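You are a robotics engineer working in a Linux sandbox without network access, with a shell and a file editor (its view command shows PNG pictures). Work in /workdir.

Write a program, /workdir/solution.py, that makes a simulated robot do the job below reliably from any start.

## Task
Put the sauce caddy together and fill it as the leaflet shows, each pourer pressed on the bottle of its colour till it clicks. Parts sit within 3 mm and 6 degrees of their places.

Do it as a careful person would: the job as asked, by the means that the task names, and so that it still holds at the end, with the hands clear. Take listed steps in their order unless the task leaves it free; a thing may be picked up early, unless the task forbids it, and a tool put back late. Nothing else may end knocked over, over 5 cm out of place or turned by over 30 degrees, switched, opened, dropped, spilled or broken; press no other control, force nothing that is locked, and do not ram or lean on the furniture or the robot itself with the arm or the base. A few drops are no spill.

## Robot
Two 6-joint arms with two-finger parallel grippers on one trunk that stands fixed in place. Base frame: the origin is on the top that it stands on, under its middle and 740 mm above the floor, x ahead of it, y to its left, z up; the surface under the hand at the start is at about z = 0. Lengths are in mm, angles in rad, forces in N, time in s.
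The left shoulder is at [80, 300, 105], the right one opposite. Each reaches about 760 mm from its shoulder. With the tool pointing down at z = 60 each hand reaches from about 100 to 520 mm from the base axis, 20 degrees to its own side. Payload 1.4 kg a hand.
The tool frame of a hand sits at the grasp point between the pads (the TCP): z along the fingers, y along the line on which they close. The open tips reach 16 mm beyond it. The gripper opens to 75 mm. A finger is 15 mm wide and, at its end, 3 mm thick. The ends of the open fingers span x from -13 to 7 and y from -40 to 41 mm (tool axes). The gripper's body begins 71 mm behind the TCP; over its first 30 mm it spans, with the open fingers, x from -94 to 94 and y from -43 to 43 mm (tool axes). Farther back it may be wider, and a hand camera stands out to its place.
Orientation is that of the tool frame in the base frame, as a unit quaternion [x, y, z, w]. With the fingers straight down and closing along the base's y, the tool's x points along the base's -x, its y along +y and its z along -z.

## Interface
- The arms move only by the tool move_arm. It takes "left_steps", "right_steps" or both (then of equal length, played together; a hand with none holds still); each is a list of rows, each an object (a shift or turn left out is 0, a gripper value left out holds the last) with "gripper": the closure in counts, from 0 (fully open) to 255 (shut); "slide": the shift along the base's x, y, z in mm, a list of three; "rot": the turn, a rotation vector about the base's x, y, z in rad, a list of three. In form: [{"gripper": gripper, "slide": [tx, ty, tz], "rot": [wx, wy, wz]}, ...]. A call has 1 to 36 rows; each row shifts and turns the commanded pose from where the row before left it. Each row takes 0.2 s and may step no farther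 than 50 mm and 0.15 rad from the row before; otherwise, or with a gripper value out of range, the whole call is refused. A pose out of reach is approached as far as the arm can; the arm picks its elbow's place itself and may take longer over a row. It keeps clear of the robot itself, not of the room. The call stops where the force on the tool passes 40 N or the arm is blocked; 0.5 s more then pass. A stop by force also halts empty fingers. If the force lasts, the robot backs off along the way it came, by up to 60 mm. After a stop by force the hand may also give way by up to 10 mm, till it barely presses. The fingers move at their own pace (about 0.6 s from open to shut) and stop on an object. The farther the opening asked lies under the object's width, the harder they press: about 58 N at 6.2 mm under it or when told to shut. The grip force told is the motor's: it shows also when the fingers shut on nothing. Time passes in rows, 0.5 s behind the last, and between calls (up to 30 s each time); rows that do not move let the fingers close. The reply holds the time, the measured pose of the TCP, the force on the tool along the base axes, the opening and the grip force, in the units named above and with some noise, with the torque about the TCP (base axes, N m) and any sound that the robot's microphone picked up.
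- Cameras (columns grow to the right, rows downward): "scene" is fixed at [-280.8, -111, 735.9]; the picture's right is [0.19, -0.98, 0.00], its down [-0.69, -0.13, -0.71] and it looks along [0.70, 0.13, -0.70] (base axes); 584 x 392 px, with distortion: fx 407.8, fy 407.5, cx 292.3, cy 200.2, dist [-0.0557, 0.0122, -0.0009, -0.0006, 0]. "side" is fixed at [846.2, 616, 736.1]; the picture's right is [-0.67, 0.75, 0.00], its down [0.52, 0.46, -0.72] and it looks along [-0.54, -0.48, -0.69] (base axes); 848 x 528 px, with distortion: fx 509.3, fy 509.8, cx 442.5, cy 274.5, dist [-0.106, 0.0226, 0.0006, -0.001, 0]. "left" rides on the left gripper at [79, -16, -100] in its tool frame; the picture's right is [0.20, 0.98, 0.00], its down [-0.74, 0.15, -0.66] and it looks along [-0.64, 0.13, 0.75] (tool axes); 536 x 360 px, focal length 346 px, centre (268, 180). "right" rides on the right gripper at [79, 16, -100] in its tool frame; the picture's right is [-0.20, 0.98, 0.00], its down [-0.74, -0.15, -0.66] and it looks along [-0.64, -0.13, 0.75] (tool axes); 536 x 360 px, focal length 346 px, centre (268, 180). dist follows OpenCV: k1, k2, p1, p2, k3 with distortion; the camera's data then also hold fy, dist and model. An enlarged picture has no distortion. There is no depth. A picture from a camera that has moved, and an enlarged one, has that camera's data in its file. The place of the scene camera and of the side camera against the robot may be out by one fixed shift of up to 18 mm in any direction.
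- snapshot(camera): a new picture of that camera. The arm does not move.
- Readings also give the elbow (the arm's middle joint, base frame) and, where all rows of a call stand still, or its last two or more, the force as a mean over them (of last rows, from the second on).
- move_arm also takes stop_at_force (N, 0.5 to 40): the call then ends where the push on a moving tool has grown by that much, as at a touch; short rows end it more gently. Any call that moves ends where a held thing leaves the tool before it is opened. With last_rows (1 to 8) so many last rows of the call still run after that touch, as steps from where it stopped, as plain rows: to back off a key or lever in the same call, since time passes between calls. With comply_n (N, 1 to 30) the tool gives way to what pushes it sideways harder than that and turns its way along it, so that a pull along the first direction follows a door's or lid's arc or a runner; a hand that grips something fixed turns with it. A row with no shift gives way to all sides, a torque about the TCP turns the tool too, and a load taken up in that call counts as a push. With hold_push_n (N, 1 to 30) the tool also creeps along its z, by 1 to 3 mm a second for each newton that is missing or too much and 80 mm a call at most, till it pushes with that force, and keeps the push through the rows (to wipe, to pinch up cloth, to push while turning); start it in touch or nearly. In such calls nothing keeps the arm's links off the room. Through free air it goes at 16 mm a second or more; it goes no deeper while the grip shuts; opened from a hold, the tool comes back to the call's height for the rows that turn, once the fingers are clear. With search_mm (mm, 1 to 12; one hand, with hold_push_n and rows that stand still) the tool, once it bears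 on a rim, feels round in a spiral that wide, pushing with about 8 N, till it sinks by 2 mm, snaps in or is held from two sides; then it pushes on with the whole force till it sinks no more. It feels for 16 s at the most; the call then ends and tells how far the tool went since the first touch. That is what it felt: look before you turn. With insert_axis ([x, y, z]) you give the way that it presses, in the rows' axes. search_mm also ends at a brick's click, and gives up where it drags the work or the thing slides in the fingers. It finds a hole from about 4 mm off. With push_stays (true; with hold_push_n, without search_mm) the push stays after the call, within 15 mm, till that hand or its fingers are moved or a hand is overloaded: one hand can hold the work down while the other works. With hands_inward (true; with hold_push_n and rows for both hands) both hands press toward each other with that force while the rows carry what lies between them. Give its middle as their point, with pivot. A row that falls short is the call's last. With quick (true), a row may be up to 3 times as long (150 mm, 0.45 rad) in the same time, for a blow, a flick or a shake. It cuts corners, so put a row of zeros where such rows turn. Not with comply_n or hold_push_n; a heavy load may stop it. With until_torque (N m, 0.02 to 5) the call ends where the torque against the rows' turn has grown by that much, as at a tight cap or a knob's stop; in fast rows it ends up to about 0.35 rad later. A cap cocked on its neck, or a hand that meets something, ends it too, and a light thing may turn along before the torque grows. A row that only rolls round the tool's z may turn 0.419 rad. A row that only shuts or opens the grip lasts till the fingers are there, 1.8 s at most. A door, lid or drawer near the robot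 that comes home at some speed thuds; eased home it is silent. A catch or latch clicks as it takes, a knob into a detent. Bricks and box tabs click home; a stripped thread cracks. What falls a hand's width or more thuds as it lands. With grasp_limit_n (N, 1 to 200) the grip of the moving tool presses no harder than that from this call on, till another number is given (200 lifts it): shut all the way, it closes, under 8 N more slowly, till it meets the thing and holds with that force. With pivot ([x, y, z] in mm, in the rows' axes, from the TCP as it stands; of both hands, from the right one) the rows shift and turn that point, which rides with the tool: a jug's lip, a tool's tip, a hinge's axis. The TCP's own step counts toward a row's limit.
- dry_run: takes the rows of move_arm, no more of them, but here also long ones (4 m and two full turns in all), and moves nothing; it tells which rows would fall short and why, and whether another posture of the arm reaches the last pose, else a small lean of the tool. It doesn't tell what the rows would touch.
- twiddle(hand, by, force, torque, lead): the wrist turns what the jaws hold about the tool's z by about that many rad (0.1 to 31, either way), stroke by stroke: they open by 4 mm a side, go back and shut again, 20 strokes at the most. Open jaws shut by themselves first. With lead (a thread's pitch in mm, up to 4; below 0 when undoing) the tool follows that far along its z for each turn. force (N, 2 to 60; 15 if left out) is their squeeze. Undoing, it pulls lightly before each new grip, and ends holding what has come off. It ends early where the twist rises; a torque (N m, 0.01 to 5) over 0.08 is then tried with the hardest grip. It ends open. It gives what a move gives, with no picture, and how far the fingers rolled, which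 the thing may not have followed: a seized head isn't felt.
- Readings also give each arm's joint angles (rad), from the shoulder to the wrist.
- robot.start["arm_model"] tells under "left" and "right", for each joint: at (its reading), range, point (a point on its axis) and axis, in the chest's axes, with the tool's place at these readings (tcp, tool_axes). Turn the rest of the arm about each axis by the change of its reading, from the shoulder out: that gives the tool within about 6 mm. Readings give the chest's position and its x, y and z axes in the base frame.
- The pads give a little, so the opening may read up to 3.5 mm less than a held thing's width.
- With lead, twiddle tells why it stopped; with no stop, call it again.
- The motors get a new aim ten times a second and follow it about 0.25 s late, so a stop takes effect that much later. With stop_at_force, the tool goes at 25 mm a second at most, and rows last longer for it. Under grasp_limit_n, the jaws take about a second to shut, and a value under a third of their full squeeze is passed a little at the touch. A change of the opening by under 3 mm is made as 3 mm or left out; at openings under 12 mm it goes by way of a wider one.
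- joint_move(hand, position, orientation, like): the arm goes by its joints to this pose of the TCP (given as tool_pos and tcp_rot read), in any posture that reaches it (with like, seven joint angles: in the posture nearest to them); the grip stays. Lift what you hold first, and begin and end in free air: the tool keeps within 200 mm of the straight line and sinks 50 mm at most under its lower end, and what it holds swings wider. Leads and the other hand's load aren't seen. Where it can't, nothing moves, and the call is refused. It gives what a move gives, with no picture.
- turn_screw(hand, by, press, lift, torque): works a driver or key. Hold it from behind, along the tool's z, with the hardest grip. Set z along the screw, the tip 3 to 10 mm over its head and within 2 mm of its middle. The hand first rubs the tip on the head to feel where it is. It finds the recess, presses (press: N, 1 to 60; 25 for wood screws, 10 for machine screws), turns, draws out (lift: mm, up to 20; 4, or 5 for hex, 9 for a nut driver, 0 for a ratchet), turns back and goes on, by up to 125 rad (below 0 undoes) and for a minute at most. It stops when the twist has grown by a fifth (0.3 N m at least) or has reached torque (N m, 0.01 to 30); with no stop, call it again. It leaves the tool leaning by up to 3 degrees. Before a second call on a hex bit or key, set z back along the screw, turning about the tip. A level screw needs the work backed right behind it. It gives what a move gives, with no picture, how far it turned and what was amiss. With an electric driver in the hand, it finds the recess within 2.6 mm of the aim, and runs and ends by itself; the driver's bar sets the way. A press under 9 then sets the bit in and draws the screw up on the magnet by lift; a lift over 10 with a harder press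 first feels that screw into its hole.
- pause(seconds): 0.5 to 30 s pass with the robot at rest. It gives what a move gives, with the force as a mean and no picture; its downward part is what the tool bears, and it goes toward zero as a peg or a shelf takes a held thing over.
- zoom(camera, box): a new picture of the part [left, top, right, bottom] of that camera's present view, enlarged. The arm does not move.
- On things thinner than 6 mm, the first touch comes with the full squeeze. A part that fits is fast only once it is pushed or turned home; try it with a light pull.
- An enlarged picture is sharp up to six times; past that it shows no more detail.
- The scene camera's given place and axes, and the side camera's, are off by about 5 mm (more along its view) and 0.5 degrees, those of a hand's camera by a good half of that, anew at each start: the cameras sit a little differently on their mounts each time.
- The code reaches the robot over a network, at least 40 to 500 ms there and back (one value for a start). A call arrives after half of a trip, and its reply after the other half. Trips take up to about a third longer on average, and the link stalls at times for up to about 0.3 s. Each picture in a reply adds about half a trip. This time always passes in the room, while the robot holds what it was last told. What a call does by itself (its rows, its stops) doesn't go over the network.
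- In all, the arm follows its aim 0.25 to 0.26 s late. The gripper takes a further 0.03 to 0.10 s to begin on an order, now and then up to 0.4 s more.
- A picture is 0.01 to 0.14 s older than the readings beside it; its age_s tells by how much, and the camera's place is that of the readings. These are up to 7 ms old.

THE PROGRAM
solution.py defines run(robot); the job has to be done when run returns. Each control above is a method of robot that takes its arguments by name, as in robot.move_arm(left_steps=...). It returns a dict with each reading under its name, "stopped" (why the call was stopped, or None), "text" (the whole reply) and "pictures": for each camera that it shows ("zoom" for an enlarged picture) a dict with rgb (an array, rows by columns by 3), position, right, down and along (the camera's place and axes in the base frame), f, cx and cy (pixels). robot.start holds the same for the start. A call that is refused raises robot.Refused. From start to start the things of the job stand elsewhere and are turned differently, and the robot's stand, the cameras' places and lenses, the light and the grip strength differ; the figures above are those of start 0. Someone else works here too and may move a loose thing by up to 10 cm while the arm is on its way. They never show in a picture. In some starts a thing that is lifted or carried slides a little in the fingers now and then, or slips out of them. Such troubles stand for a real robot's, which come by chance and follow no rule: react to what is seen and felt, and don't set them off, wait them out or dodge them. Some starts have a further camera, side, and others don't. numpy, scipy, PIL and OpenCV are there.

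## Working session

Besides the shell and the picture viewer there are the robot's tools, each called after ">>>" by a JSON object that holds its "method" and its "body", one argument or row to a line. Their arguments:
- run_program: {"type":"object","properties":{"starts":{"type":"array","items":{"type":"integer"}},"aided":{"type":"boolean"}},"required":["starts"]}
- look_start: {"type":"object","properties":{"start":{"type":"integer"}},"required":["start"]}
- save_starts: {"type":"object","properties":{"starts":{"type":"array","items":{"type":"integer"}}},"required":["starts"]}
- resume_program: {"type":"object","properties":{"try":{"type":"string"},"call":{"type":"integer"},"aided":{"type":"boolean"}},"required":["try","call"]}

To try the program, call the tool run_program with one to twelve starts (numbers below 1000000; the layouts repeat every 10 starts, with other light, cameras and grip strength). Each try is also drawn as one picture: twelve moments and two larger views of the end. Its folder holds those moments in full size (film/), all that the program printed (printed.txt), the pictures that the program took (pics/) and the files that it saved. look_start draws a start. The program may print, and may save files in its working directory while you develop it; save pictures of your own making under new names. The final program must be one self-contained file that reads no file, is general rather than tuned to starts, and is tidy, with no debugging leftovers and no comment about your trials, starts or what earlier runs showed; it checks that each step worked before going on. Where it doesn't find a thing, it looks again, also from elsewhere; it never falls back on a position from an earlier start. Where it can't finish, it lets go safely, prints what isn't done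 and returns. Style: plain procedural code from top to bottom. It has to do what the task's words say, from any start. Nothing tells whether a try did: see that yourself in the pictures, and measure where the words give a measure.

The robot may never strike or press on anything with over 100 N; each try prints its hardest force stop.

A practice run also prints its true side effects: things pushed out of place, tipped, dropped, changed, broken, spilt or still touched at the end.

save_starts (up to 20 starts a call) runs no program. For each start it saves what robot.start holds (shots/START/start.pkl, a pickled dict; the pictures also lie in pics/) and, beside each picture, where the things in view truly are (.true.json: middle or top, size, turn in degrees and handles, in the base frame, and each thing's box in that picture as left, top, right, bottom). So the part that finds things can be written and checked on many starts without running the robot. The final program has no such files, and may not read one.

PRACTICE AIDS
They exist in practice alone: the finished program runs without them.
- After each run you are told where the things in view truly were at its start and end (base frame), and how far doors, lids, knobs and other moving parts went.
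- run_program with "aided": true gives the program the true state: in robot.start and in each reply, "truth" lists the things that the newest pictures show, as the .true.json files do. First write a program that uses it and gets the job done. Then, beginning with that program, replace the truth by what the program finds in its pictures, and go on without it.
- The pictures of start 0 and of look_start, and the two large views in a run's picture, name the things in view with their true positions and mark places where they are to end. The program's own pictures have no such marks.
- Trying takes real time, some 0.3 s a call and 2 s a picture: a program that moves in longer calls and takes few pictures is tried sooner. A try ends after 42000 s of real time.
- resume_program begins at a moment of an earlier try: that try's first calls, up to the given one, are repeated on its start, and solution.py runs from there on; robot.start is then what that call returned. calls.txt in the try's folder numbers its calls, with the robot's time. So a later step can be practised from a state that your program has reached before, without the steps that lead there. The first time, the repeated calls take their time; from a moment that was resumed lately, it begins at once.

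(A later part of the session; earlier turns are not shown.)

```bash
cd /workdir; cat src/f_motion.py src/g_survey.py
```

```text
# ------------------------------------------------------------------ moving

SPARE_TO_TAKE, SPARE_TO_LET_GO = 22, 8  # how much wider than a thing the fingers open


def note_angles(hand, q):
    arm = arms[hand]
    swung = q[0] - arm["q"][0]
    arm.update(posture_of(hand, q, np.sign(swung) if abs(swung) > 0.01 else arm["sides"][0]))


def note(reply):
    """Take in the readings of a reply."""
    rig["reply"] = reply
    rig["sounds"] += str(reply.get("heard", ""))
    for hand in SIDE:
        read = tool_at(hand, np.delete(reply[hand + "_joint angles"], 2))
        read[:3, 3] = reply[hand + "_tool_pos"]
        force = np.array(reply.get(hand + "_mean force", reply[hand + "_force"]))
        arms[hand].update(read=read, opening=reply[hand + "_width"], force=force)
        note_angles(hand, angles_for(hand, read)[0])


def send(hand, poses, **options):
    """Command the tool through poses, as it reads them. False if it was stopped on the way."""
    arm = arms[hand]
    for first in range(0, len(poses), 36):
        part = np.array([arm["aim"], *poses[first:first + 36]])
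        rows = [{"slide": step[:3].tolist(), "rot": step[3:].tolist()} for step in between(part[:-1], part[1:])]
        reply = call("move_arm", **{hand + "_steps": rows}, **options)
        note(reply)
        stopped = reply["stopped"] or any("out of reach" in key for key in reply)
        if stopped:
            line = glide(part[0], part[-1], 200) if "row's line" in str(reply["stopped"]) else arm["read"][None]
            arm["aim"] = line[length(line[:, :3, 3] - arm["read"][:3, 3]).argmin()]
        else:
            arm["aim"] = part[-1]
        held = held_by(hand)
        if held and ("left the tool" in str(reply["stopped"]) or arm["opening"] < 3):
            lose(held)
            set_opening(hand, MODELS[held]["grip"] + SPARE_TO_LET_GO)
            raise Setback(f"the {held} slipped out")
        if stopped:
            return False
    return True


def shun(hand):
    """Keep away from the posture at which an arm has just been stopped."""
    arms[hand]["stopped at"].append(landmarks(hand, true_angles(hand, arms[hand])))


def trim(hand, share):
    """Allow for a share of how far the tool rests from its command; the next move makes it good."""
    arm = arms[hand]
    arm["aim"] = stepped(arm["aim"], share * between(arm["aim"], arm["read"]))


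def set_opening(hand, opening, **options):
    counts = int(np.clip(round(255 * (1 - opening / 75)), 0, 255))
    note(call("move_arm", **{hand + "_steps": [{"gripper": counts}]}, **options))



def slide_to(hand, T, pace=10.0, rest=0, **options):
    """Move the tool straight to where it truly is at T, by pace mm a row, and rest for some rows."""
    arm = arms[hand]
    goal = tool_at(hand, reading_for(hand, angles_for(hand, inv(base_of(hand)) @ T)[0]))
    step = between(arm["aim"], goal)
    count = int(max(length(step[:3]), 250 * length(step[3:])) / pace) + 1
    return send(hand, [*glide(arm["aim"], goal, count + 1)[1:]] + rest * [goal], **options)


def settle(hand, T, tolerance, points=None, tries=5):
    """Trim the command until the given points of the tool frame are within tolerance of where T puts them."""
    points = np.zeros((1, 3)) if points is None else points
    for attempt in range(tries + 1):
        off = length((apply(pose_of(hand), points) - apply(T, points)) * (1, 1, 0.6)).max()
        if off < tolerance or attempt == tries:
            return off
        trim(hand, min(0.6, 1.5 / off))
        slide_to(hand, T)


def obstacles(hand, ignore=(), other_angles=None):
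    """Every solid that an arm has to keep clear of."""
    other = OTHER[hand]
    bulk = np.array([[-44, 0, -95, 66], [-22, 0, -35, 62], [80, 0, -108, 40]], float)
    centres, radii = arm_balls(other, true_angles(other, arms[other]) if other_angles is None else other_angles, bulk)
    solids = [cylinder(r, -r, r, shift(*centre)) for centre, r in zip(centres, radii)]
    names = [name for name in rests_on if name not in ignore and name not in carried_by(hand)]
    return solids + STAND + FEET + rig["unknown"] + solids_of(names)


def tool_cover(hand):
    """The balls that cover a hand and what it carries."""
    back = inv(pose_of(hand))
    loads = [apply(back @ pose_of(name), MODELS[name]["skin"]) for name in carried_by(hand)]
    return np.vstack([hand_balls(hand, arms[hand]["opening"])] + [np.c_[load, np.ones(len(load))] for load in loads])


def room(hand, angles, tool_balls, solids, enough=45.0):
    """For each posture, the least gap between the arm and the table, the solids or itself."""
    centres, radii = arm_balls(hand, angles, tool_balls)
    upper, links = len(LINK_BALLS[0]), sum(map(len, LINK_BALLS))
    own = length(centres[:, :upper, None] - centres[:, None, links::3]) - radii[:upper, None] - radii[links::3]
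    points, sizes = centres[:, upper - 2:].reshape(-1, 3), np.tile(radii[upper - 2:], len(angles))
    gaps = points[:, 2] - sizes
    gaps = np.minimum(gaps + 6 * ((gaps > 2) & (sizes < 3.5)), enough)  # fingertips may come close to the table
    low, high = points.min(0), points.max(0)
    for solid in solids:
        middle, extent = solid[0][:3, 3], abs(solid[0][:3, :3]) @ solid[1] + enough
        if (middle - extent < high + 46).all() and (middle + extent > low - 46).all():
            near = np.flatnonzero(points[:, 2] - sizes < middle[2] + extent[2])
            near = near[(abs(points[near, :2] - middle[:2]) < extent[:2] + sizes[near, None]).all(1)]
            gaps[near] = np.minimum(gaps[near], distance(points[near], solid) - sizes[near])
    gaps = np.minimum(gaps.reshape(len(angles), -1).min(1), own.min((1, 2)))
    if arms[hand]["stopped at"]:
        closeness = np.exp(-(cdist(landmarks(hand, angles), arms[hand]["stopped at"]) / 50) ** 2).sum(1)
        gaps = np.minimum(gaps, 2.8 / (closeness + 1e-3))
    return gaps


def freedom(hand, angles):
    """How many degrees the nearest joint is from its end."""
    read = angles - belief[hand, "offset"]
    return np.degrees(np.minimum(read - LOWEST, HIGHEST - read).min(-1))


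def solve(hand, T):
    """The true angles for a tool pose, and the margin that is left in degrees or mm of reach."""
    angles, reach = angles_for(hand, inv(base_of(hand)) @ T)
    return angles, np.minimum(freedom(hand, angles), reach)


def landmarks(hand, angles):
    """Coordinates in which the distance between two postures is about the way that the hand goes."""
    return np.concatenate([tool_at(hand, angles)[..., :3, 3], angles * (150, 100, 100, 100, 100, 80)], -1)



def waypoints(hand, start, goal, width, grips):
    """Random postures round the way between two, mostly above it. A load is upright in them or leans to gain height."""
    count, ends = 900, tool_at(hand, np.array([start, goal]))
    share = np.clip(chance.uniform(-0.3, 1.3, (count, 1)), 0, 1)
    angles = start + share * (goal - start)
    angles[:, 5] += chance.normal(0, 0.25 * width, count) * (goal[5] - start[5])
    poses, scale = tool_at(hand, angles), chance.uniform(0.1, 1, (count, 1)) * width
    places = poses[:, :3, 3] + scale * (chance.normal(size=(count, 3)) * (70, 70, 50) + (0, 0, 80))
    outwards = np.cross(places - (60, 300 * SIDE[hand], 0), (0, 0, 1))
    turns = scale * chance.normal(size=(count, 3)) * (0.05, 0.05, 0.4)
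    tilts = np.clip((places[:, 2:] - 90) / 400, 0, 0.5) * chance.uniform(0, 1.3, (count, 1))
    turns += tilts * outwards / length(outwards)[:, None]
    for grip in grips:
        turns += np.cross((poses @ grip)[:, :3, 2], (0, 0, 1))
    poses = from_step(np.c_[np.zeros((count, 3)), turns]) @ poses
    poses[:, :3, 3] = places
    exits = [shift(0, 0, up) @ ends @ shift(0, 0, -back) for up, back in grid((0, 40, 90), (0, 50))[1:]]
    angles, reach = angles_for(hand, np.concatenate(exits + [poses]))
    return angles[np.minimum(freedom(hand, angles), reach) > 3]


def way_out(hand, angles, gaps_at, gap):
    """Corners of a short way from a posture to one with a gap round it; it never comes nearer to anything."""
    corners, strides = [angles], np.arange(1, 13)
    for _ in range(3):
        here, tool = gaps_at(corners[-1][None])[0], tool_at(hand, corners[-1])
        if here > gap:
            break
        up, back = np.eye(6)[Z], np.r_[-tool[:3, 2], 0, 0, 0]
        moves = np.vstack([up, back, chance.normal(size=(60, 6)) + up / 2])
        poses = from_step(moves * (0, 0, 0, 0.008, 0.008, 0.015)) @ tool
        poses[:, :3, 3] = tool[:3, 3] + 7 * moves[:, :3] / length(moves[:, :3])[:, None]
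        ways = corners[-1] + strides[:, None] * (angles_for(hand, poses)[0] - corners[-1])[:, None]
        gaps = gaps_at(ways.reshape(-1, 6)).reshape(len(moves), -1)
        gaps[freedom(hand, ways) < min(2, freedom(hand, corners[-1]) - 0.1)] = -np.inf
        scores = np.minimum(gaps, gap + 4) - 0.1 * strides
        scores[np.minimum.accumulate(gaps, 1) < here - 0.3] = -np.inf
        if scores.max() > here:
            corners.append(ways.reshape(-1, 6)[scores.argmax()])
    return corners


def plan_path(hand, goal, gap):
    """Corners of a way to a posture that keeps a gap to everything and an upright load upright, or None."""
    start, cover, solids = true_angles(hand, arms[hand]), tool_cover(hand), obstacles(hand)
    grips = [belief[name] for name in rests_on if rests_on[name] == hand]
    most_lean = [max(0.4, lean(tool_at(hand, np.array([start, goal])) @ grip).max() + 0.1) for grip in grips]
    grips = [grip for grip, most in zip(grips, most_lean) if most < 0.8]

    def gaps_at(angles):
        gaps = room(hand, angles, cover, solids, gap + 5)
        for grip, most in zip(grips, most_lean):
            gaps[lean(tool_at(hand, angles) @ grip) > most] = -np.inf
        return gaps

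    def snag(a, b):
        """The tightest posture between two if it is too tight, else None."""
        way = np.linspace(a, b, int(length(landmarks(hand, a) - landmarks(hand, b)) / 10) + 3)
        for part in (way[1::3], way):
            gaps = gaps_at(part)
            if gaps.min() < least:
                return part[gaps.argmin()]
        return None

    leaving, arriving = (way_out(hand, end, gaps_at, gap) for end in (start, goal))
    ends = np.array([leaving[-1], arriving[-1]])
    least = min(gap, gaps_at(ends).min() - 1)
    if least < 2:
        return None
    if snag(*ends) is None:
        return leaving + arriving[::-1]
    for width, count in ((1.0, 200), (1.6, 350), (2.2, 500)):
        nodes = waypoints(hand, *ends, width, grips)[:count]
        nodes = np.vstack([ends, nodes[gaps_at(nodes) > least]])
        marks = landmarks(hand, nodes)
        spans, cleared = cdist(marks, marks) + 1e-6, np.zeros((len(nodes), len(nodes)), bool)
        cost, risk = 80 + spans + (width - 1) * spans ** 2 / 200, np.zeros(spans.shape)
        for _ in range(150):
            total, before = dijkstra(cost + risk * ~cleared, indices=1, return_predecessors=True)
            if np.isinf(total[0]):
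                break
            route = [0]
            while route[-1] != 1:
                route.append(before[route[-1]])
            for a, b in zip(route, route[1:]):
                tight = None if cleared[a, b] else snag(nodes[a], nodes[b])
                if tight is not None:
                    cost[a, b] = cost[b, a] = np.inf
                    away = length(marks - landmarks(hand, tight))
                    risk += 100 * np.exp(-(away[:, None] + away - spans) / 25)  # for links that pass near it
                    break
                cleared[a, b] = cleared[b, a] = True
            else:
                return leaving + list(nodes[route[1:-1]]) + arriving[::-1]
    return None


def travel(hand, goal):
    """Take an arm to a posture by a free way. False if there is none or the arm was stopped."""
    arm = arms[hand]
    corners = plan_path(hand, goal, 18) or plan_path(hand, goal, 12) or plan_path(hand, goal, 7)
    if corners is None:
        return False
    trim(hand, 0.7)
    corners = [angles_for(hand, arm["aim"])[0]] + [reading_for(hand, corner) for corner in corners[1:]]
    pace, poses = (28 if carried_by(hand) else 42), []
    for a, b in zip(corners, corners[1:]):
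        steps = between(*np.stack([tool_at(hand, np.linspace(a, b, 21))[k:k + 20] for k in (0, 1)]))
        cruise = 20 * max(length(steps[:, :3]).max(), 340 * length(steps[:, 3:]).max()) / pace
        rows = np.arange(int(cruise) + 3)
        speeds = np.minimum(1, np.minimum((rows + 1) / 2, (len(rows) - rows) / 2.5 - 0.1))
        poses += list(tool_at(hand, a + (np.cumsum(speeds) / speeds.sum())[:, None] * (b - a)))
    arrived = send(hand, poses)
    trim(hand, 0.5)
    if not arrived:
        shun(hand)
    return arrived




def is_parked(hand):
    return length(true_angles(hand, arms[hand]) - PARKED[hand]) < 0.15


def park(hand):
    """Fold an arm out of the way, unless it holds something."""
    if not held_by(hand) and not is_parked(hand):
        need(any(travel(hand, PARKED[hand]) for _ in range(4)), f"the {hand} arm found no way back")


def view_of(hand, points, near, far, gap, earlier=()):
    """Move an empty hand to where its camera best sees the points, unlike in earlier views, and take a picture."""
    if held_by(hand):
        return None
    park(OTHER[hand])
    count = 600
    targets = points[chance.integers(len(points), size=count)]
    offset = targets - (60, 300 * SIDE[hand], 0)
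    azimuth = np.arctan2(offset[:, 1], offset[:, 0]) + chance.uniform(-1.1, 1.1, count)
    tools = pointing(azimuth, chance.uniform(-0.2, 0.6, count)) @ rot(X, chance.normal(0, 0.15, count))
    cameras = tools @ rig["eyes"][hand]
    rays = np.c_[chance.uniform(-0.3, 0.3, count), chance.uniform(-0.35, 0, count), np.ones(count)]
    rays *= chance.uniform(near, far, (count, 1)) / length(rays)[:, None]
    cameras[:, :3, 3] = targets - (cameras[:, :3, :3] @ rays[..., None])[..., 0]
    angles, margin = solve(hand, cameras @ inv(rig["eyes"][hand]))
    angles = angles[margin > 6][:100]
    if len(angles):
        angles = angles[room(hand, angles, tool_cover(hand), obstacles(hand)) > gap][:30]
    scores = []
    for option in angles:
        picture = planned_picture(hand, rig["shots"][hand])
        picture["arms"][hand].update(posture_of(hand, reading_for(hand, option), 0))
        novelty = min([length(option - view["arms"][hand]["q"]) for view in earlier if view["camera"] == hand] + [1])
        effort = 1 + 0.08 * length(option - arms[hand]["q"])
        scores.append(in_sight(picture, points).mean() * (0.3 + novelty) / effort)
    for k in np.argsort(scores)[::-1][:3]:
        if scores[k] > 0 and travel(hand, angles[k]):
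            return take_picture(hand)
    return None


# ------------------------------------------------------------------ finding everything

SMALL = BOTTLES + POURERS + POTS[::-1]
TILES = grid((40, 330, 620), (-170, 240), [30])


def over_the_table(height):
    """Where things that are not found may stand."""
    return box((-300, -600, 0), (900, 700, height))


def begin(robot):
    for record in (rig, arms, belief, rests_on):
        record.clear()
    shots = robot.start["pictures"]
    rig.update(robot=robot, shots=shots, fixed=[camera for camera in ("scene", "side") if camera in shots],
               eyes={camera: given_pose(shot) for camera, shot in shots.items()},
               casts={camera: np.median(tones(shot["rgb"])[..., :2], (0, 1)) for camera, shot in shots.items()},
               sounds="", clicked=set(), doubtful=set(), **{"last seen": {}})
    for hand in SIDE:
        q = np.delete(robot.start[hand + "_joint angles"], 2)
        arms[hand] = dict(posture_of(hand, q, 0), **{"seen at": q, "stopped at": []})
    note(robot.start)
    for hand in SIDE:
        arms[hand]["aim"] = arms[hand]["read"]
        rig["eyes"][hand] = inv(arms[hand]["read"]) @ rig["eyes"][hand]
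    forget()


def forget():
    """Know nothing of the table, and only roughly how the arms and cameras err."""
    rig["unknown"] = [over_the_table(100)]
    doubt_the_rig()
    for name in MODELS:
        put(name, None, NOWHERE, np.zeros(6))
    rack()


def draw_back(hand):
    """Leave the first pose up and towards the shoulder, where nothing can stand, and park."""
    tool = pose_of(hand)
    inwards = (60, 300 * SIDE[hand]) - tool[:2, 3]
    slide_to(hand, shift(*inwards * (1 - 210 / length(inwards)), 150 - tool[2, 3]) @ tool, 35)
    park(hand)


def overviews():
    pictures = [take_picture(camera, np.array([350.0, 0, 0]), 3000) for camera in rig["fixed"]]
    return [picture for picture in pictures if picture]


def tiles():
    pictures = [take_picture(camera, middle, 190) for camera in rig["fixed"] for middle in TILES]
    return [picture for picture in pictures if picture]


def further_view(hand, pictures, near=None, radius=None):
    """A hand's picture of what the pictures show least of: of the whole table, or within a radius of a pose."""
    spots = TABLE[::23 if near is None else 5] + (0, 0, 20)
    reach = length(spots[:, :2] - (60, 300 * SIDE[hand]))
    spots = spots[(reach < 620) & (abs(spots[:, 1] - 50) < 370) & (spots[:, 0] > -100) if near is None
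                  else length(spots[:, :2] - near[:2, 3]) < radius]
    spots = spots[np.min([distance(spots, solid) for solid in STAND + solids_of(rests_on)], 0) > 13]
    if not len(spots):
        return None
    looks = sum(in_sight(picture, spots) * (1.0 if picture["camera"] in SIDE else 0.4) for picture in pictures)
    return view_of(hand, spots[looks <= np.percentile(looks, 25)], 280 if near is None else 200, 480, 25, pictures)


def look_for(name, pictures):
    """Add views from near by of where a part that has gone missing most likely is."""
    spot, size = likeliest_spot(name, pictures), length(np.ptp(shell(name), axis=0)) / 2
    pictures += filter(None, [take_picture(camera, spot, size + 40) for camera in rig["fixed"]])
    for hand in ("left", "left", "right", "right"):
        points = spot + chance.normal(0, size / 3, (40, 3)) * (1, 1, 0.3)
        pictures += filter(None, [view_of(hand, points, 150 + size, 400, 30, pictures)])


def find_all(names, pictures, views):
    """Search for those of the things that are lost, from more and more sides. Gives those not found."""
    for attempt in range(views + 1):
        missing = []
        for name in names:
            if is_lost(name) and rests_on[name] is None:
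                strayed = name in PLACES and name in rig["last seen"]
                if strayed:
                    look_for(name, pictures)
                if not search(name, pictures, np.interp(attempt, (0, views), (0.69, 0.6) if strayed else (0.63, 0.56))):
                    missing.append(name)
        if not missing or attempt == views:
            return missing
        near = rig["last seen"].get(missing[0]) if attempt < views - 1 else None
        for hand in SIDE:
            pictures += filter(None, [further_view(hand, pictures, near, 120 + 60 * attempt)])


def calibrate():
    """Learn the errors of the arms and cameras from many views of the caddy; gives the pictures."""
    found = {name: pose_of(name) for name in ("caddy", "holder")}
    fixed, views = close_ups(["caddy"]) + close_ups(["holder"] + BOARDS), []
    for hand in SIDE:
        for count in range(9):
            rim = apply(pose_of("caddy"), MODELS["caddy"]["edges"][0][::4])
            picture = view_of(hand, rim, *((330, 480) if count < 2 else (220, 430)), 35 if count < 2 else 20, views)
            if picture:
                views.append(picture)
                observe("caddy", picture)
    park("right")
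    # One by one the views were good enough to steer by; now weigh them all together.
    doubt_the_rig()
    for name, pose in found.items():
        put(name, None, pose, on_table(20, 5))
    rack()
    for name in found:
        confirm(name, fixed)
    adjust(["caddy"], fixed + views, None)
    for spread in ((2.5, 1), (1, 0.4)):
        if label_side(fixed + views) < 0:
            put("caddy", None, pose_of("caddy") @ rot(Z, np.pi), on_table(20, 5))
        adjust([*found, *BOARDS], fixed + views, spread)
    shares = [observe(name, picture) for picture in fixed for name in ("caddy", "handle board")]
    say('AGREE', shares)
    need(sum(share is not None and share < FITS for share in shares) < 2, "the cameras disagree")
    return fixed + views


def survey():
    """Find every thing and calibrate the arms and cameras on them."""
    for hand in SIDE:
        park(hand)
    forget()
    pictures = overviews()
    if not find_leaflet(pictures):
        need(find_leaflet(tiles() + [take_picture(hand) for hand in SIDE]), "the leaflet was not found")
    missing = find_all(["caddy", "holder"], pictures, 3)
    need(not missing, "not found: " + ", ".join(missing))
    pictures = calibrate() + tiles()
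    place_leaflet(pose_of("leaflet"), pictures)
    for hand in ("right", "right", "left", "left"):
        pictures += filter(None, [further_view(hand, pictures)])
    missing = find_all(SMALL, pictures, 4)
    need(not missing, "not found: " + ", ".join(missing))
    rig["unknown"] = []
```

```bash
cd /workdir; cat src/h_plan.py
```

```text
# ------------------------------------------------------------------ choosing grasps and places

DETOUR = 2.5  # what it costs to handle a thing once more
OUT_OF_REACH = 20.0  # from this cost on, a move counts as one that can't be made


def misplacement(name):
    """How far a part is from its place, as a share of what is allowed."""
    carrier, place = PLACES[name]
    if rests_on[name] != carrier:
        return np.inf
    if name in POURERS:
        return 0.0 if name in rig["clicked"] else np.inf
    offs = to_step(inv(place @ MODELS[name]["turns"]) @ belief[name])
    off = offs[length(offs[:, 3:]).argmin()]
    return max(length(off[:3]) / 3, np.degrees(length(off[3:] if name in BOARDS else off[3:5])) / 6)


def unfinished(share=1.0):
    return [name for name in PLACES if misplacement(name) > share]


def in_its_cell(name):
    carrier, place = PLACES[name]
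    return name in SMALL and rests_on[name] == carrier == "caddy" and length((place - belief[name])[:3, 3]) < 10


def loose_things():
    return [name for name in SMALL if rests_on[name] is None and not is_lost(name)]


def backed_off(name, carrier, tools):
    """Where the tool comes from to take a thing from its carrier, and goes to after letting go."""
    if name in SMALL and carrier not in SIDE:
        return shift(0, 0, 45) @ tools
    return tools @ shift(0, 0, -110 if carrier in SIDE else -45)


def clear_height(carrier):
    """How far a thing has to rise to be free of what it rests on."""
    return {None: 0, "holder": 12, "caddy": 40}.get(carrier, 11)


def strain(tools, margin, gap):
    """What it costs to work near the ends of the joints, near other things, or with a leaning tool."""
    cost = (5 / np.maximum(margin, 0.1)) ** 2 + (3 / np.maximum(gap, 0.1)) ** 2 + (4 - 4 * lean(tools) / np.pi) ** 2
    return np.where((margin > 1.5) & (gap > 1), cost, np.inf)


def grade(hand, ways, opening, solids):
    """The cost of each way; the last axis before the poses runs along a way."""
    angles, margin = solve(hand, ways)
    margin = margin.min(-1)
    gap, reached = np.zeros(margin.shape), margin > 1.5
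    if reached.any():
        gaps = room(hand, angles[reached].reshape(-1, 6), hand_balls(hand, opening), solids, 15)
        gap[reached] = gaps.reshape(reached.sum(), -1).min(1)
    return strain(ways[..., 0, :, :], margin, gap)


def ways_at(name, carrier, pose, grips):
    """For each like-looking turn of a thing and each grip: the tool at it, backed off, and with it lifted free."""
    tools = pose @ MODELS[name]["turns"][:, None] @ grips
    return np.stack([tools, backed_off(name, carrier, tools), shift(0, 0, clear_height(carrier) + 10) @ tools], -3)


def grade_at(hand, name, carrier, pose, spare, ignore, grips=None):
    """The cost of each turn and grip with which a hand may take or leave a thing at a pose."""
    grips = MODELS[name]["grasps"] if grips is None else grips
    ways = ways_at(name, carrier, pose, grips)
    solids = obstacles(hand, [name, *carried_by(name), *ignore], PARKED[OTHER[hand]])
    return grade(hand, ways, width_at(name, grips[0]) + spare, solids), ways


def has_fallen(name):
    return rests_on[name] not in SIDE and lean(pose_of(name)) > 0.1


def spare_for(name):
    """How much wider than a thing the fingers open for it; less where room may be short."""
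    return SPARE_TO_LET_GO + 2 if rests_on[name] in ["caddy", *BOTTLES] or has_fallen(name) else SPARE_TO_TAKE


def arm_work(starts, goals):
    """What it costs to swing an arm from each of some postures to each of others."""
    return 0.1 * cdist(starts, goals)


def best_transfer(name, carrier, place, ignore=()):
    """The cheapest way for one hand to bring a thing to a place on a carrier: cost, hand, and its ways at both ends."""
    best = (np.inf, None, None, None)
    for hand in SIDE:
        taking, take_ways = grade_at(hand, name, rests_on[name], pose_of(name), spare_for(name), ignore)
        usable = np.flatnonzero(taking.min(0) < best[0])
        if not len(usable):
            continue
        grasps = MODELS[name]["grasps"][usable]
        leaving, leave_ways = grade_at(hand, name, carrier, pose_of(carrier) @ place, SPARE_TO_LET_GO, ignore, grasps)
        for k in range(len(usable)):
            takes, leaves = take_ways[:, usable[k]], leave_ways[:, k]
            work = arm_work(solve(hand, takes[:, 0])[0], solve(hand, leaves[:, 0])[0])
            totals = taking[:, usable[k], None] + leaving[:, k] + work
            first, last = np.unravel_index(totals.argmin(), totals.shape)
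            if totals[first, last] < best[0]:
                best = (totals[first, last], hand, takes[first], leaves[last])
    return best


def hand_gaps(name, giver, hold, grasps):
    """How near the hands come to each other while one takes a thing, by each of the grasps, from the other's hold."""
    sets = []
    for hand, tools in ((giver, hold[None]), (OTHER[giver], grasps)):
        balls = hand_balls(hand, width_at(name, tools[0]) + SPARE_TO_TAKE / 2)
        sets.append((apply(tools, balls[:, :3]), balls[:, 3] + 2))
    (giving, giving_radii), (taking, taking_radii) = sets
    return np.array([(cdist(giving[0], balls) - giving_radii[:, None] - taking_radii).min() for balls in taking])


def best_handover(name, giver, hold):
    """The cheapest way to pass a thing to the other hand in the air: cost, the thing's pose, and that hand's grasp.

    If that hand can't bring it to its place, the grasp is one to stand it on the table, or to pass a board back.
    """
    taker, model = OTHER[giver], MODELS[name]
    turns = model["turns"][::3 if name in SMALL else 1]
    grips = model["grasps"] if name in SMALL else model["holds"][:2 * len(model["grasps"])]
    grasps = (turns[:, None] @ grips).reshape(-1, 4, 4)
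    onwards = grade_at(taker, name, PLACES[name][0], final_pose(name), SPARE_TO_LET_GO, (), grips)[0].min(0)
    onwards = np.minimum(onwards, 2 * DETOUR + 10 * (np.pi * (name in SMALL) - lean(grips)) ** 2)
    gaps = hand_gaps(name, giver, hold, grasps)
    costs = (np.tile(onwards, len(turns)) + (12 / np.maximum(gaps, 0.1)) ** 2)[gaps > 2]
    grasps = grasps[gaps > 2]
    poses = shift(*chance.uniform((230, -120, 200), (430, 120, 330), (2000, 3)).T)
    poses[:, :3, :3] = Rotation.from_quat(chance.normal(size=(len(poses), 4))).as_matrix()
    giving = np.stack([poses @ hold, backed_off(name, giver, poses @ hold)], 1)
    margins = solve(giver, giving)[1].min(1)
    poses, giving, margins = poses[margins > 8], giving[margins > 8], margins[margins > 8]
    taking = np.stack([poses[:, None] @ grasps, backed_off(name, giver, poses[:, None] @ grasps)], 2)
    margins = np.minimum(margins[:, None], solve(taker, taking)[1].min(2))
    costs = costs + (15 / np.maximum(margins, 0.1)) ** 2 + lean(poses)[:, None] / 3
    for k, j in np.c_[np.unravel_index(np.argsort(costs, None)[:30], costs.shape)]:
        angles = {giver: solve(giver, giving[k])[0], taker: solve(taker, taking[k, j])[0]}
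        if margins[k, j] > 5 and all(room(hand, angles[hand][1:], hand_balls(hand, 60),
                                          obstacles(hand, [name], angles[OTHER[hand]][0])) > 20 for hand in SIDE):
            return costs[k, j], poses[k], grasps[j]
    return np.inf, None, None


def best_hold(name):
    """The cheapest way to pick a thing up however it lies and pass it to the other hand: cost, hand and tool pose."""
    holds, options = MODELS[name]["holds"], []
    widths = np.array([width_at(name, hold) for hold in holds])
    for hand in SIDE:
        for width in set(widths):
            alike = holds[widths == width]
            costs, ways = grade_at(hand, name, rests_on[name], pose_of(name), spare_for(name), (), alike)
            options += [(costs[turn, k], hand, ways[turn, k, 0], alike[k]) for k, turn in enumerate(costs.argmin(0))]
    best = (np.inf, None, None)
    for cost, hand, tool, hold in sorted(options, key=lambda option: option[0])[:25]:
        if cost + 1 < best[0]:
            best = min(best, (cost + best_handover(name, hand, hold)[0], hand, tool), key=lambda option: option[0])
    return best


def blockers(hand, ways, opening, names):
    """Those of the things that the hand comes too near to on its ways."""
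    angles = solve(hand, ways)[0].reshape(-1, 6)
    balls = hand_balls(hand, opening)
    centres, radii = arm_balls(hand, angles, balls)
    points, sizes = centres.reshape(-1, 3), np.tile(radii, len(angles))
    return [name for name in names if min((distance(points, solid) - sizes).min() for solid in solids_of([name])) < 6]


def free_spots(name, count, keep_out=()):
    """Places in the middle of the table with room round them, and away from the given points."""
    spots = np.c_[chance.uniform(130, 470, 3000), chance.uniform(-240, 260, 3000), np.full(3000, 15)]
    solids = STAND + solids_of([other for other in rests_on if other != name and rests_on[other] not in SIDE])
    gaps = np.min([distance(spots, solid) for solid in solids], 0)
    if len(keep_out):
        gaps = np.minimum(gaps, cdist(spots[:, :2], keep_out[:, :2]).min(1) - 10)
    spots = spots[np.argsort(-np.minimum(gaps, 70), kind="stable")[:min(count, (gaps > 40).sum())]]
    return shift(spots[:, 0], spots[:, 1], 0)


def best_stopover(name, keep_out=()):
    """The place on the table that a thing is best brought to on its way to the caddy: cost and pose."""
    spots = free_spots(name, 14, keep_out)
    if not len(spots):
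        return np.inf, None
    legs = []
    for on, pose, spare in ((rests_on[name], pose_of(name), spare_for(name)),
                            (PLACES[name][0], final_pose(name), SPARE_TO_LET_GO)):
        legs.append([grade_at(hand, name, on, pose, spare, ())[0].min(0) for hand in SIDE])
    there = np.array([[grade_at(hand, name, None, spot, SPARE_TO_TAKE, ())[0].min(0) for hand in SIDE]
                      for spot in spots])
    costs = (there + legs[0]).min((1, 2)) + np.minimum((there + legs[1]).min((1, 2)), OUT_OF_REACH)
    return costs.min(), spots[costs.argmin()]


def final_pose(name):
    """Where a part is to end, as the caddy now stands."""
    carrier, place = PLACES[name]
    return (final_pose(carrier) if carrier in PLACES else pose_of(carrier)) @ place


def swept(name, goal):
    """Poses of a thing that slides to a goal, and the points that it passes."""
    poses = glide(pose_of(name), goal, 9)
    parts = [name] + carried_by(name)
    skin = np.vstack([apply(inv(pose_of(name)) @ pose_of(part), MODELS[part]["skin"]) for part in parts])
    return poses, apply(poses, skin).reshape(-1, 3)


def best_drag(name, goal):
    """The cheapest way to slide a thing to a goal: cost, hand, grasp, and the loose things that are in the way."""
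    poses, points = swept(name, goal)
    parts, loose, model = [name] + carried_by(name), loose_things(), MODELS[name]
    fixed = STAND + solids_of([other for other in rests_on if other not in parts + loose])
    gaps = np.min([distance(points, solid) for solid in fixed], 0).reshape(len(poses), -1).min(1)
    best = (np.inf, None, None, [])
    if gaps[1:].min() < min(15, gaps[0] - 1):
        return best
    under = [other for other in loose if distance(points, cylinder(22, 0, 200, pose_of(other))).min() < 14]
    tools = poses[::2] @ model["grasps"][:, None]
    ways = np.concatenate([tools, backed_off(name, None, tools[:, [0, -1]])], 1)
    opening = model["grip"] + SPARE_TO_TAKE
    for hand in SIDE:
        costs = grade(hand, ways, opening, obstacles(hand, parts + loose, PARKED[OTHER[hand]]))
        costs += grade(hand, ways[:, [0, -2]], opening, solids_of(carried_by(name))) / 2
        for k in np.argsort(costs)[:6]:
            if costs[k] < best[0]:
                others = sorted({*under, *blockers(hand, ways[k], opening, loose)})
                if costs[k] + DETOUR * len(others) < best[0]:
                    best = (costs[k] + DETOUR * len(others), hand, model["grasps"][k], others)
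    return best


@contextmanager
def supposing(poses):
    """Think things over as if some stood at other poses."""
    kept = dict(belief), dict(rests_on)
    belief.update(poses)
    try:
        yield
    finally:
        belief.update(kept[0])
        rests_on.update(kept[1])


def rehearse(caddy_pose, holder_pose, limit=np.inf):
    """What the whole job would cost with the caddy and the holder at these poses."""
    with supposing({"caddy": caddy_pose}):
        total = 0.0 if np.allclose(holder_pose, pose_of("holder")) else best_drag("holder", holder_pose)[0]
        belief["holder"] = holder_pose
        for name in unfinished():
            carrier, place = PLACES[name]
            if total > limit:
                break
            cost = best_transfer(name, carrier, place, loose_things())[0]
            if name not in BOARDS and cost > DETOUR:
                for hand in SIDE:
                    leaving = grade_at(hand, name, carrier, final_pose(name), SPARE_TO_LET_GO, loose_things())[0]
                    cost = min(cost, leaving.min() + DETOUR + 1)
            total += cost
            rests_on[name], belief[name] = carrier, place
    return total


def reach_costs(caddy_poses):
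    """A quick estimate of rehearse for many poses of the caddy: it only minds the joints and the caddy's own parts."""
    back, built, total = inv(pose_of("caddy")), list(MODELS["caddy"]["solids"]), 0
    movable = loose_things() + ["caddy"]
    for name in PLACES:
        model, place, options = MODELS[name], back @ final_pose(name), []
        ways = ways_at(name, PLACES[name][0], place, model["grasps"])[::2 if "profile" in model else 1]
        for hand in SIDE if misplacement(name) > 1 else []:
            taking = grade_at(hand, name, rests_on[name], pose_of(name), SPARE_TO_TAKE, movable)[0].min(0)
            taking = taking if name in BOARDS else np.minimum(taking, DETOUR + 1)
            balls = hand_balls(hand, model["grip"] + SPARE_TO_LET_GO)
            points = apply(ways[:, :, 0], balls[:, :3])
            gaps = np.min([distance(points.reshape(-1, 3), solid) for solid in built], 0).reshape(points.shape[:-1])
            gaps = (np.minimum(gaps, points[..., 2]) - balls[:, 3]).min(-1)
            usable = (gaps > 1) & (taking < np.inf)
            margin = solve(hand, caddy_poses[:, None, None] @ ways[usable][:, ::2])[1].min(-1)
            costs = strain(ways[usable][:, 0], margin, gaps[usable]) + np.broadcast_to(taking, usable.shape)[usable]
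            options.append(costs.min(1, initial=np.inf))
        total = total + (np.minimum(*options) if options else 0)
        built += [(place @ frame, half, is_round) for frame, half, is_round in model["solids"]]
    return total


def far_from(pose, home):
    step = between(home, pose)
    return length(step[:2]) > 38 or abs(step[5]) > 0.4


def choose_holder_pose():
    """The pose of the holder, its own if that will do, at which every board in it can be taken."""
    def taking(pose):
        with supposing({"holder": pose}):
            return 3 * sum(min(grade_at(hand, board, "holder", pose_of(board), SPARE_TO_TAKE, loose_things())[0].min()
                               for hand in SIDE) for board in carried_by("holder"))

    here = pose_of("holder")
    with supposing({"caddy": NOWHERE}):
        best = (taking(here) - DETOUR, here)
        for dx, dy, turn in grid((-20, -35, -55, -75, -95), (0, 15, -15, 40, -40), (0, 0.3, -0.3)):
            pose = shift(dx, dy, 0) @ here @ rot(Z, turn)
            cost = np.hypot(dx, dy) / 50 + abs(turn) + DETOUR * far_from(pose, here)
            for further in (taking, lambda pose: best_drag("holder", pose)[0]):
                cost += further(pose) if cost < best[0] else 0
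            if cost < best[0]:
                best = (cost, pose)
    return best[1]


def choose_caddy_pose(holder_pose):
    """The pose of the caddy, its own if that will do, at which it is easiest to put together and fill."""
    here, count = pose_of("caddy"), 700
    offsets = chance.normal(size=(count, 2)) * 80 + np.clip(((320, 30) - here[:2, 3]) / 2, -70, 70)
    turns = np.clip(chance.normal(0, 1, count), -2.6, 2.6)
    poses = shift(offsets[:, 0], offsets[:, 1], 0) @ here @ rot(Z, turns)
    poses = poses[(poses[:, 0, 3] > 200) & (abs(poses[:, 1, 3] - 20) < max(240, abs(here[1, 3] - 20)))]
    steps = between(here, poses)
    efforts = length(steps[:, :2]) / 100 + abs(steps[:, 5])
    spots = np.reshape([pose_of(name)[:3, 3] for name in loose_things()], (-1, 3))
    passed = np.array([apply(inv(glide(here, pose, 7)), spots) for pose in poses])
    crowd = (length(np.maximum(abs(passed[..., :2]) - (93, 64), 0)).min(1) < 36).sum(1)
    with supposing({"holder": holder_pose}):
        estimates = reach_costs(poses) + efforts + DETOUR * crowd
    best, tried = (rehearse(here, holder_pose) - 2 * DETOUR, here), 0
    for k in np.argsort(estimates):
        if estimates[k] >= best[0] or tried == 6:
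            break
        dragging = best_drag("caddy", poses[k])[0] + efforts[k]
        if dragging < np.inf:
            cost = dragging + rehearse(poses[k], holder_pose, best[0] - dragging)
            best, tried = min(best, (cost, poses[k]), key=lambda option: option[0]), tried + (best[0] < np.inf)
    return best[1]
```

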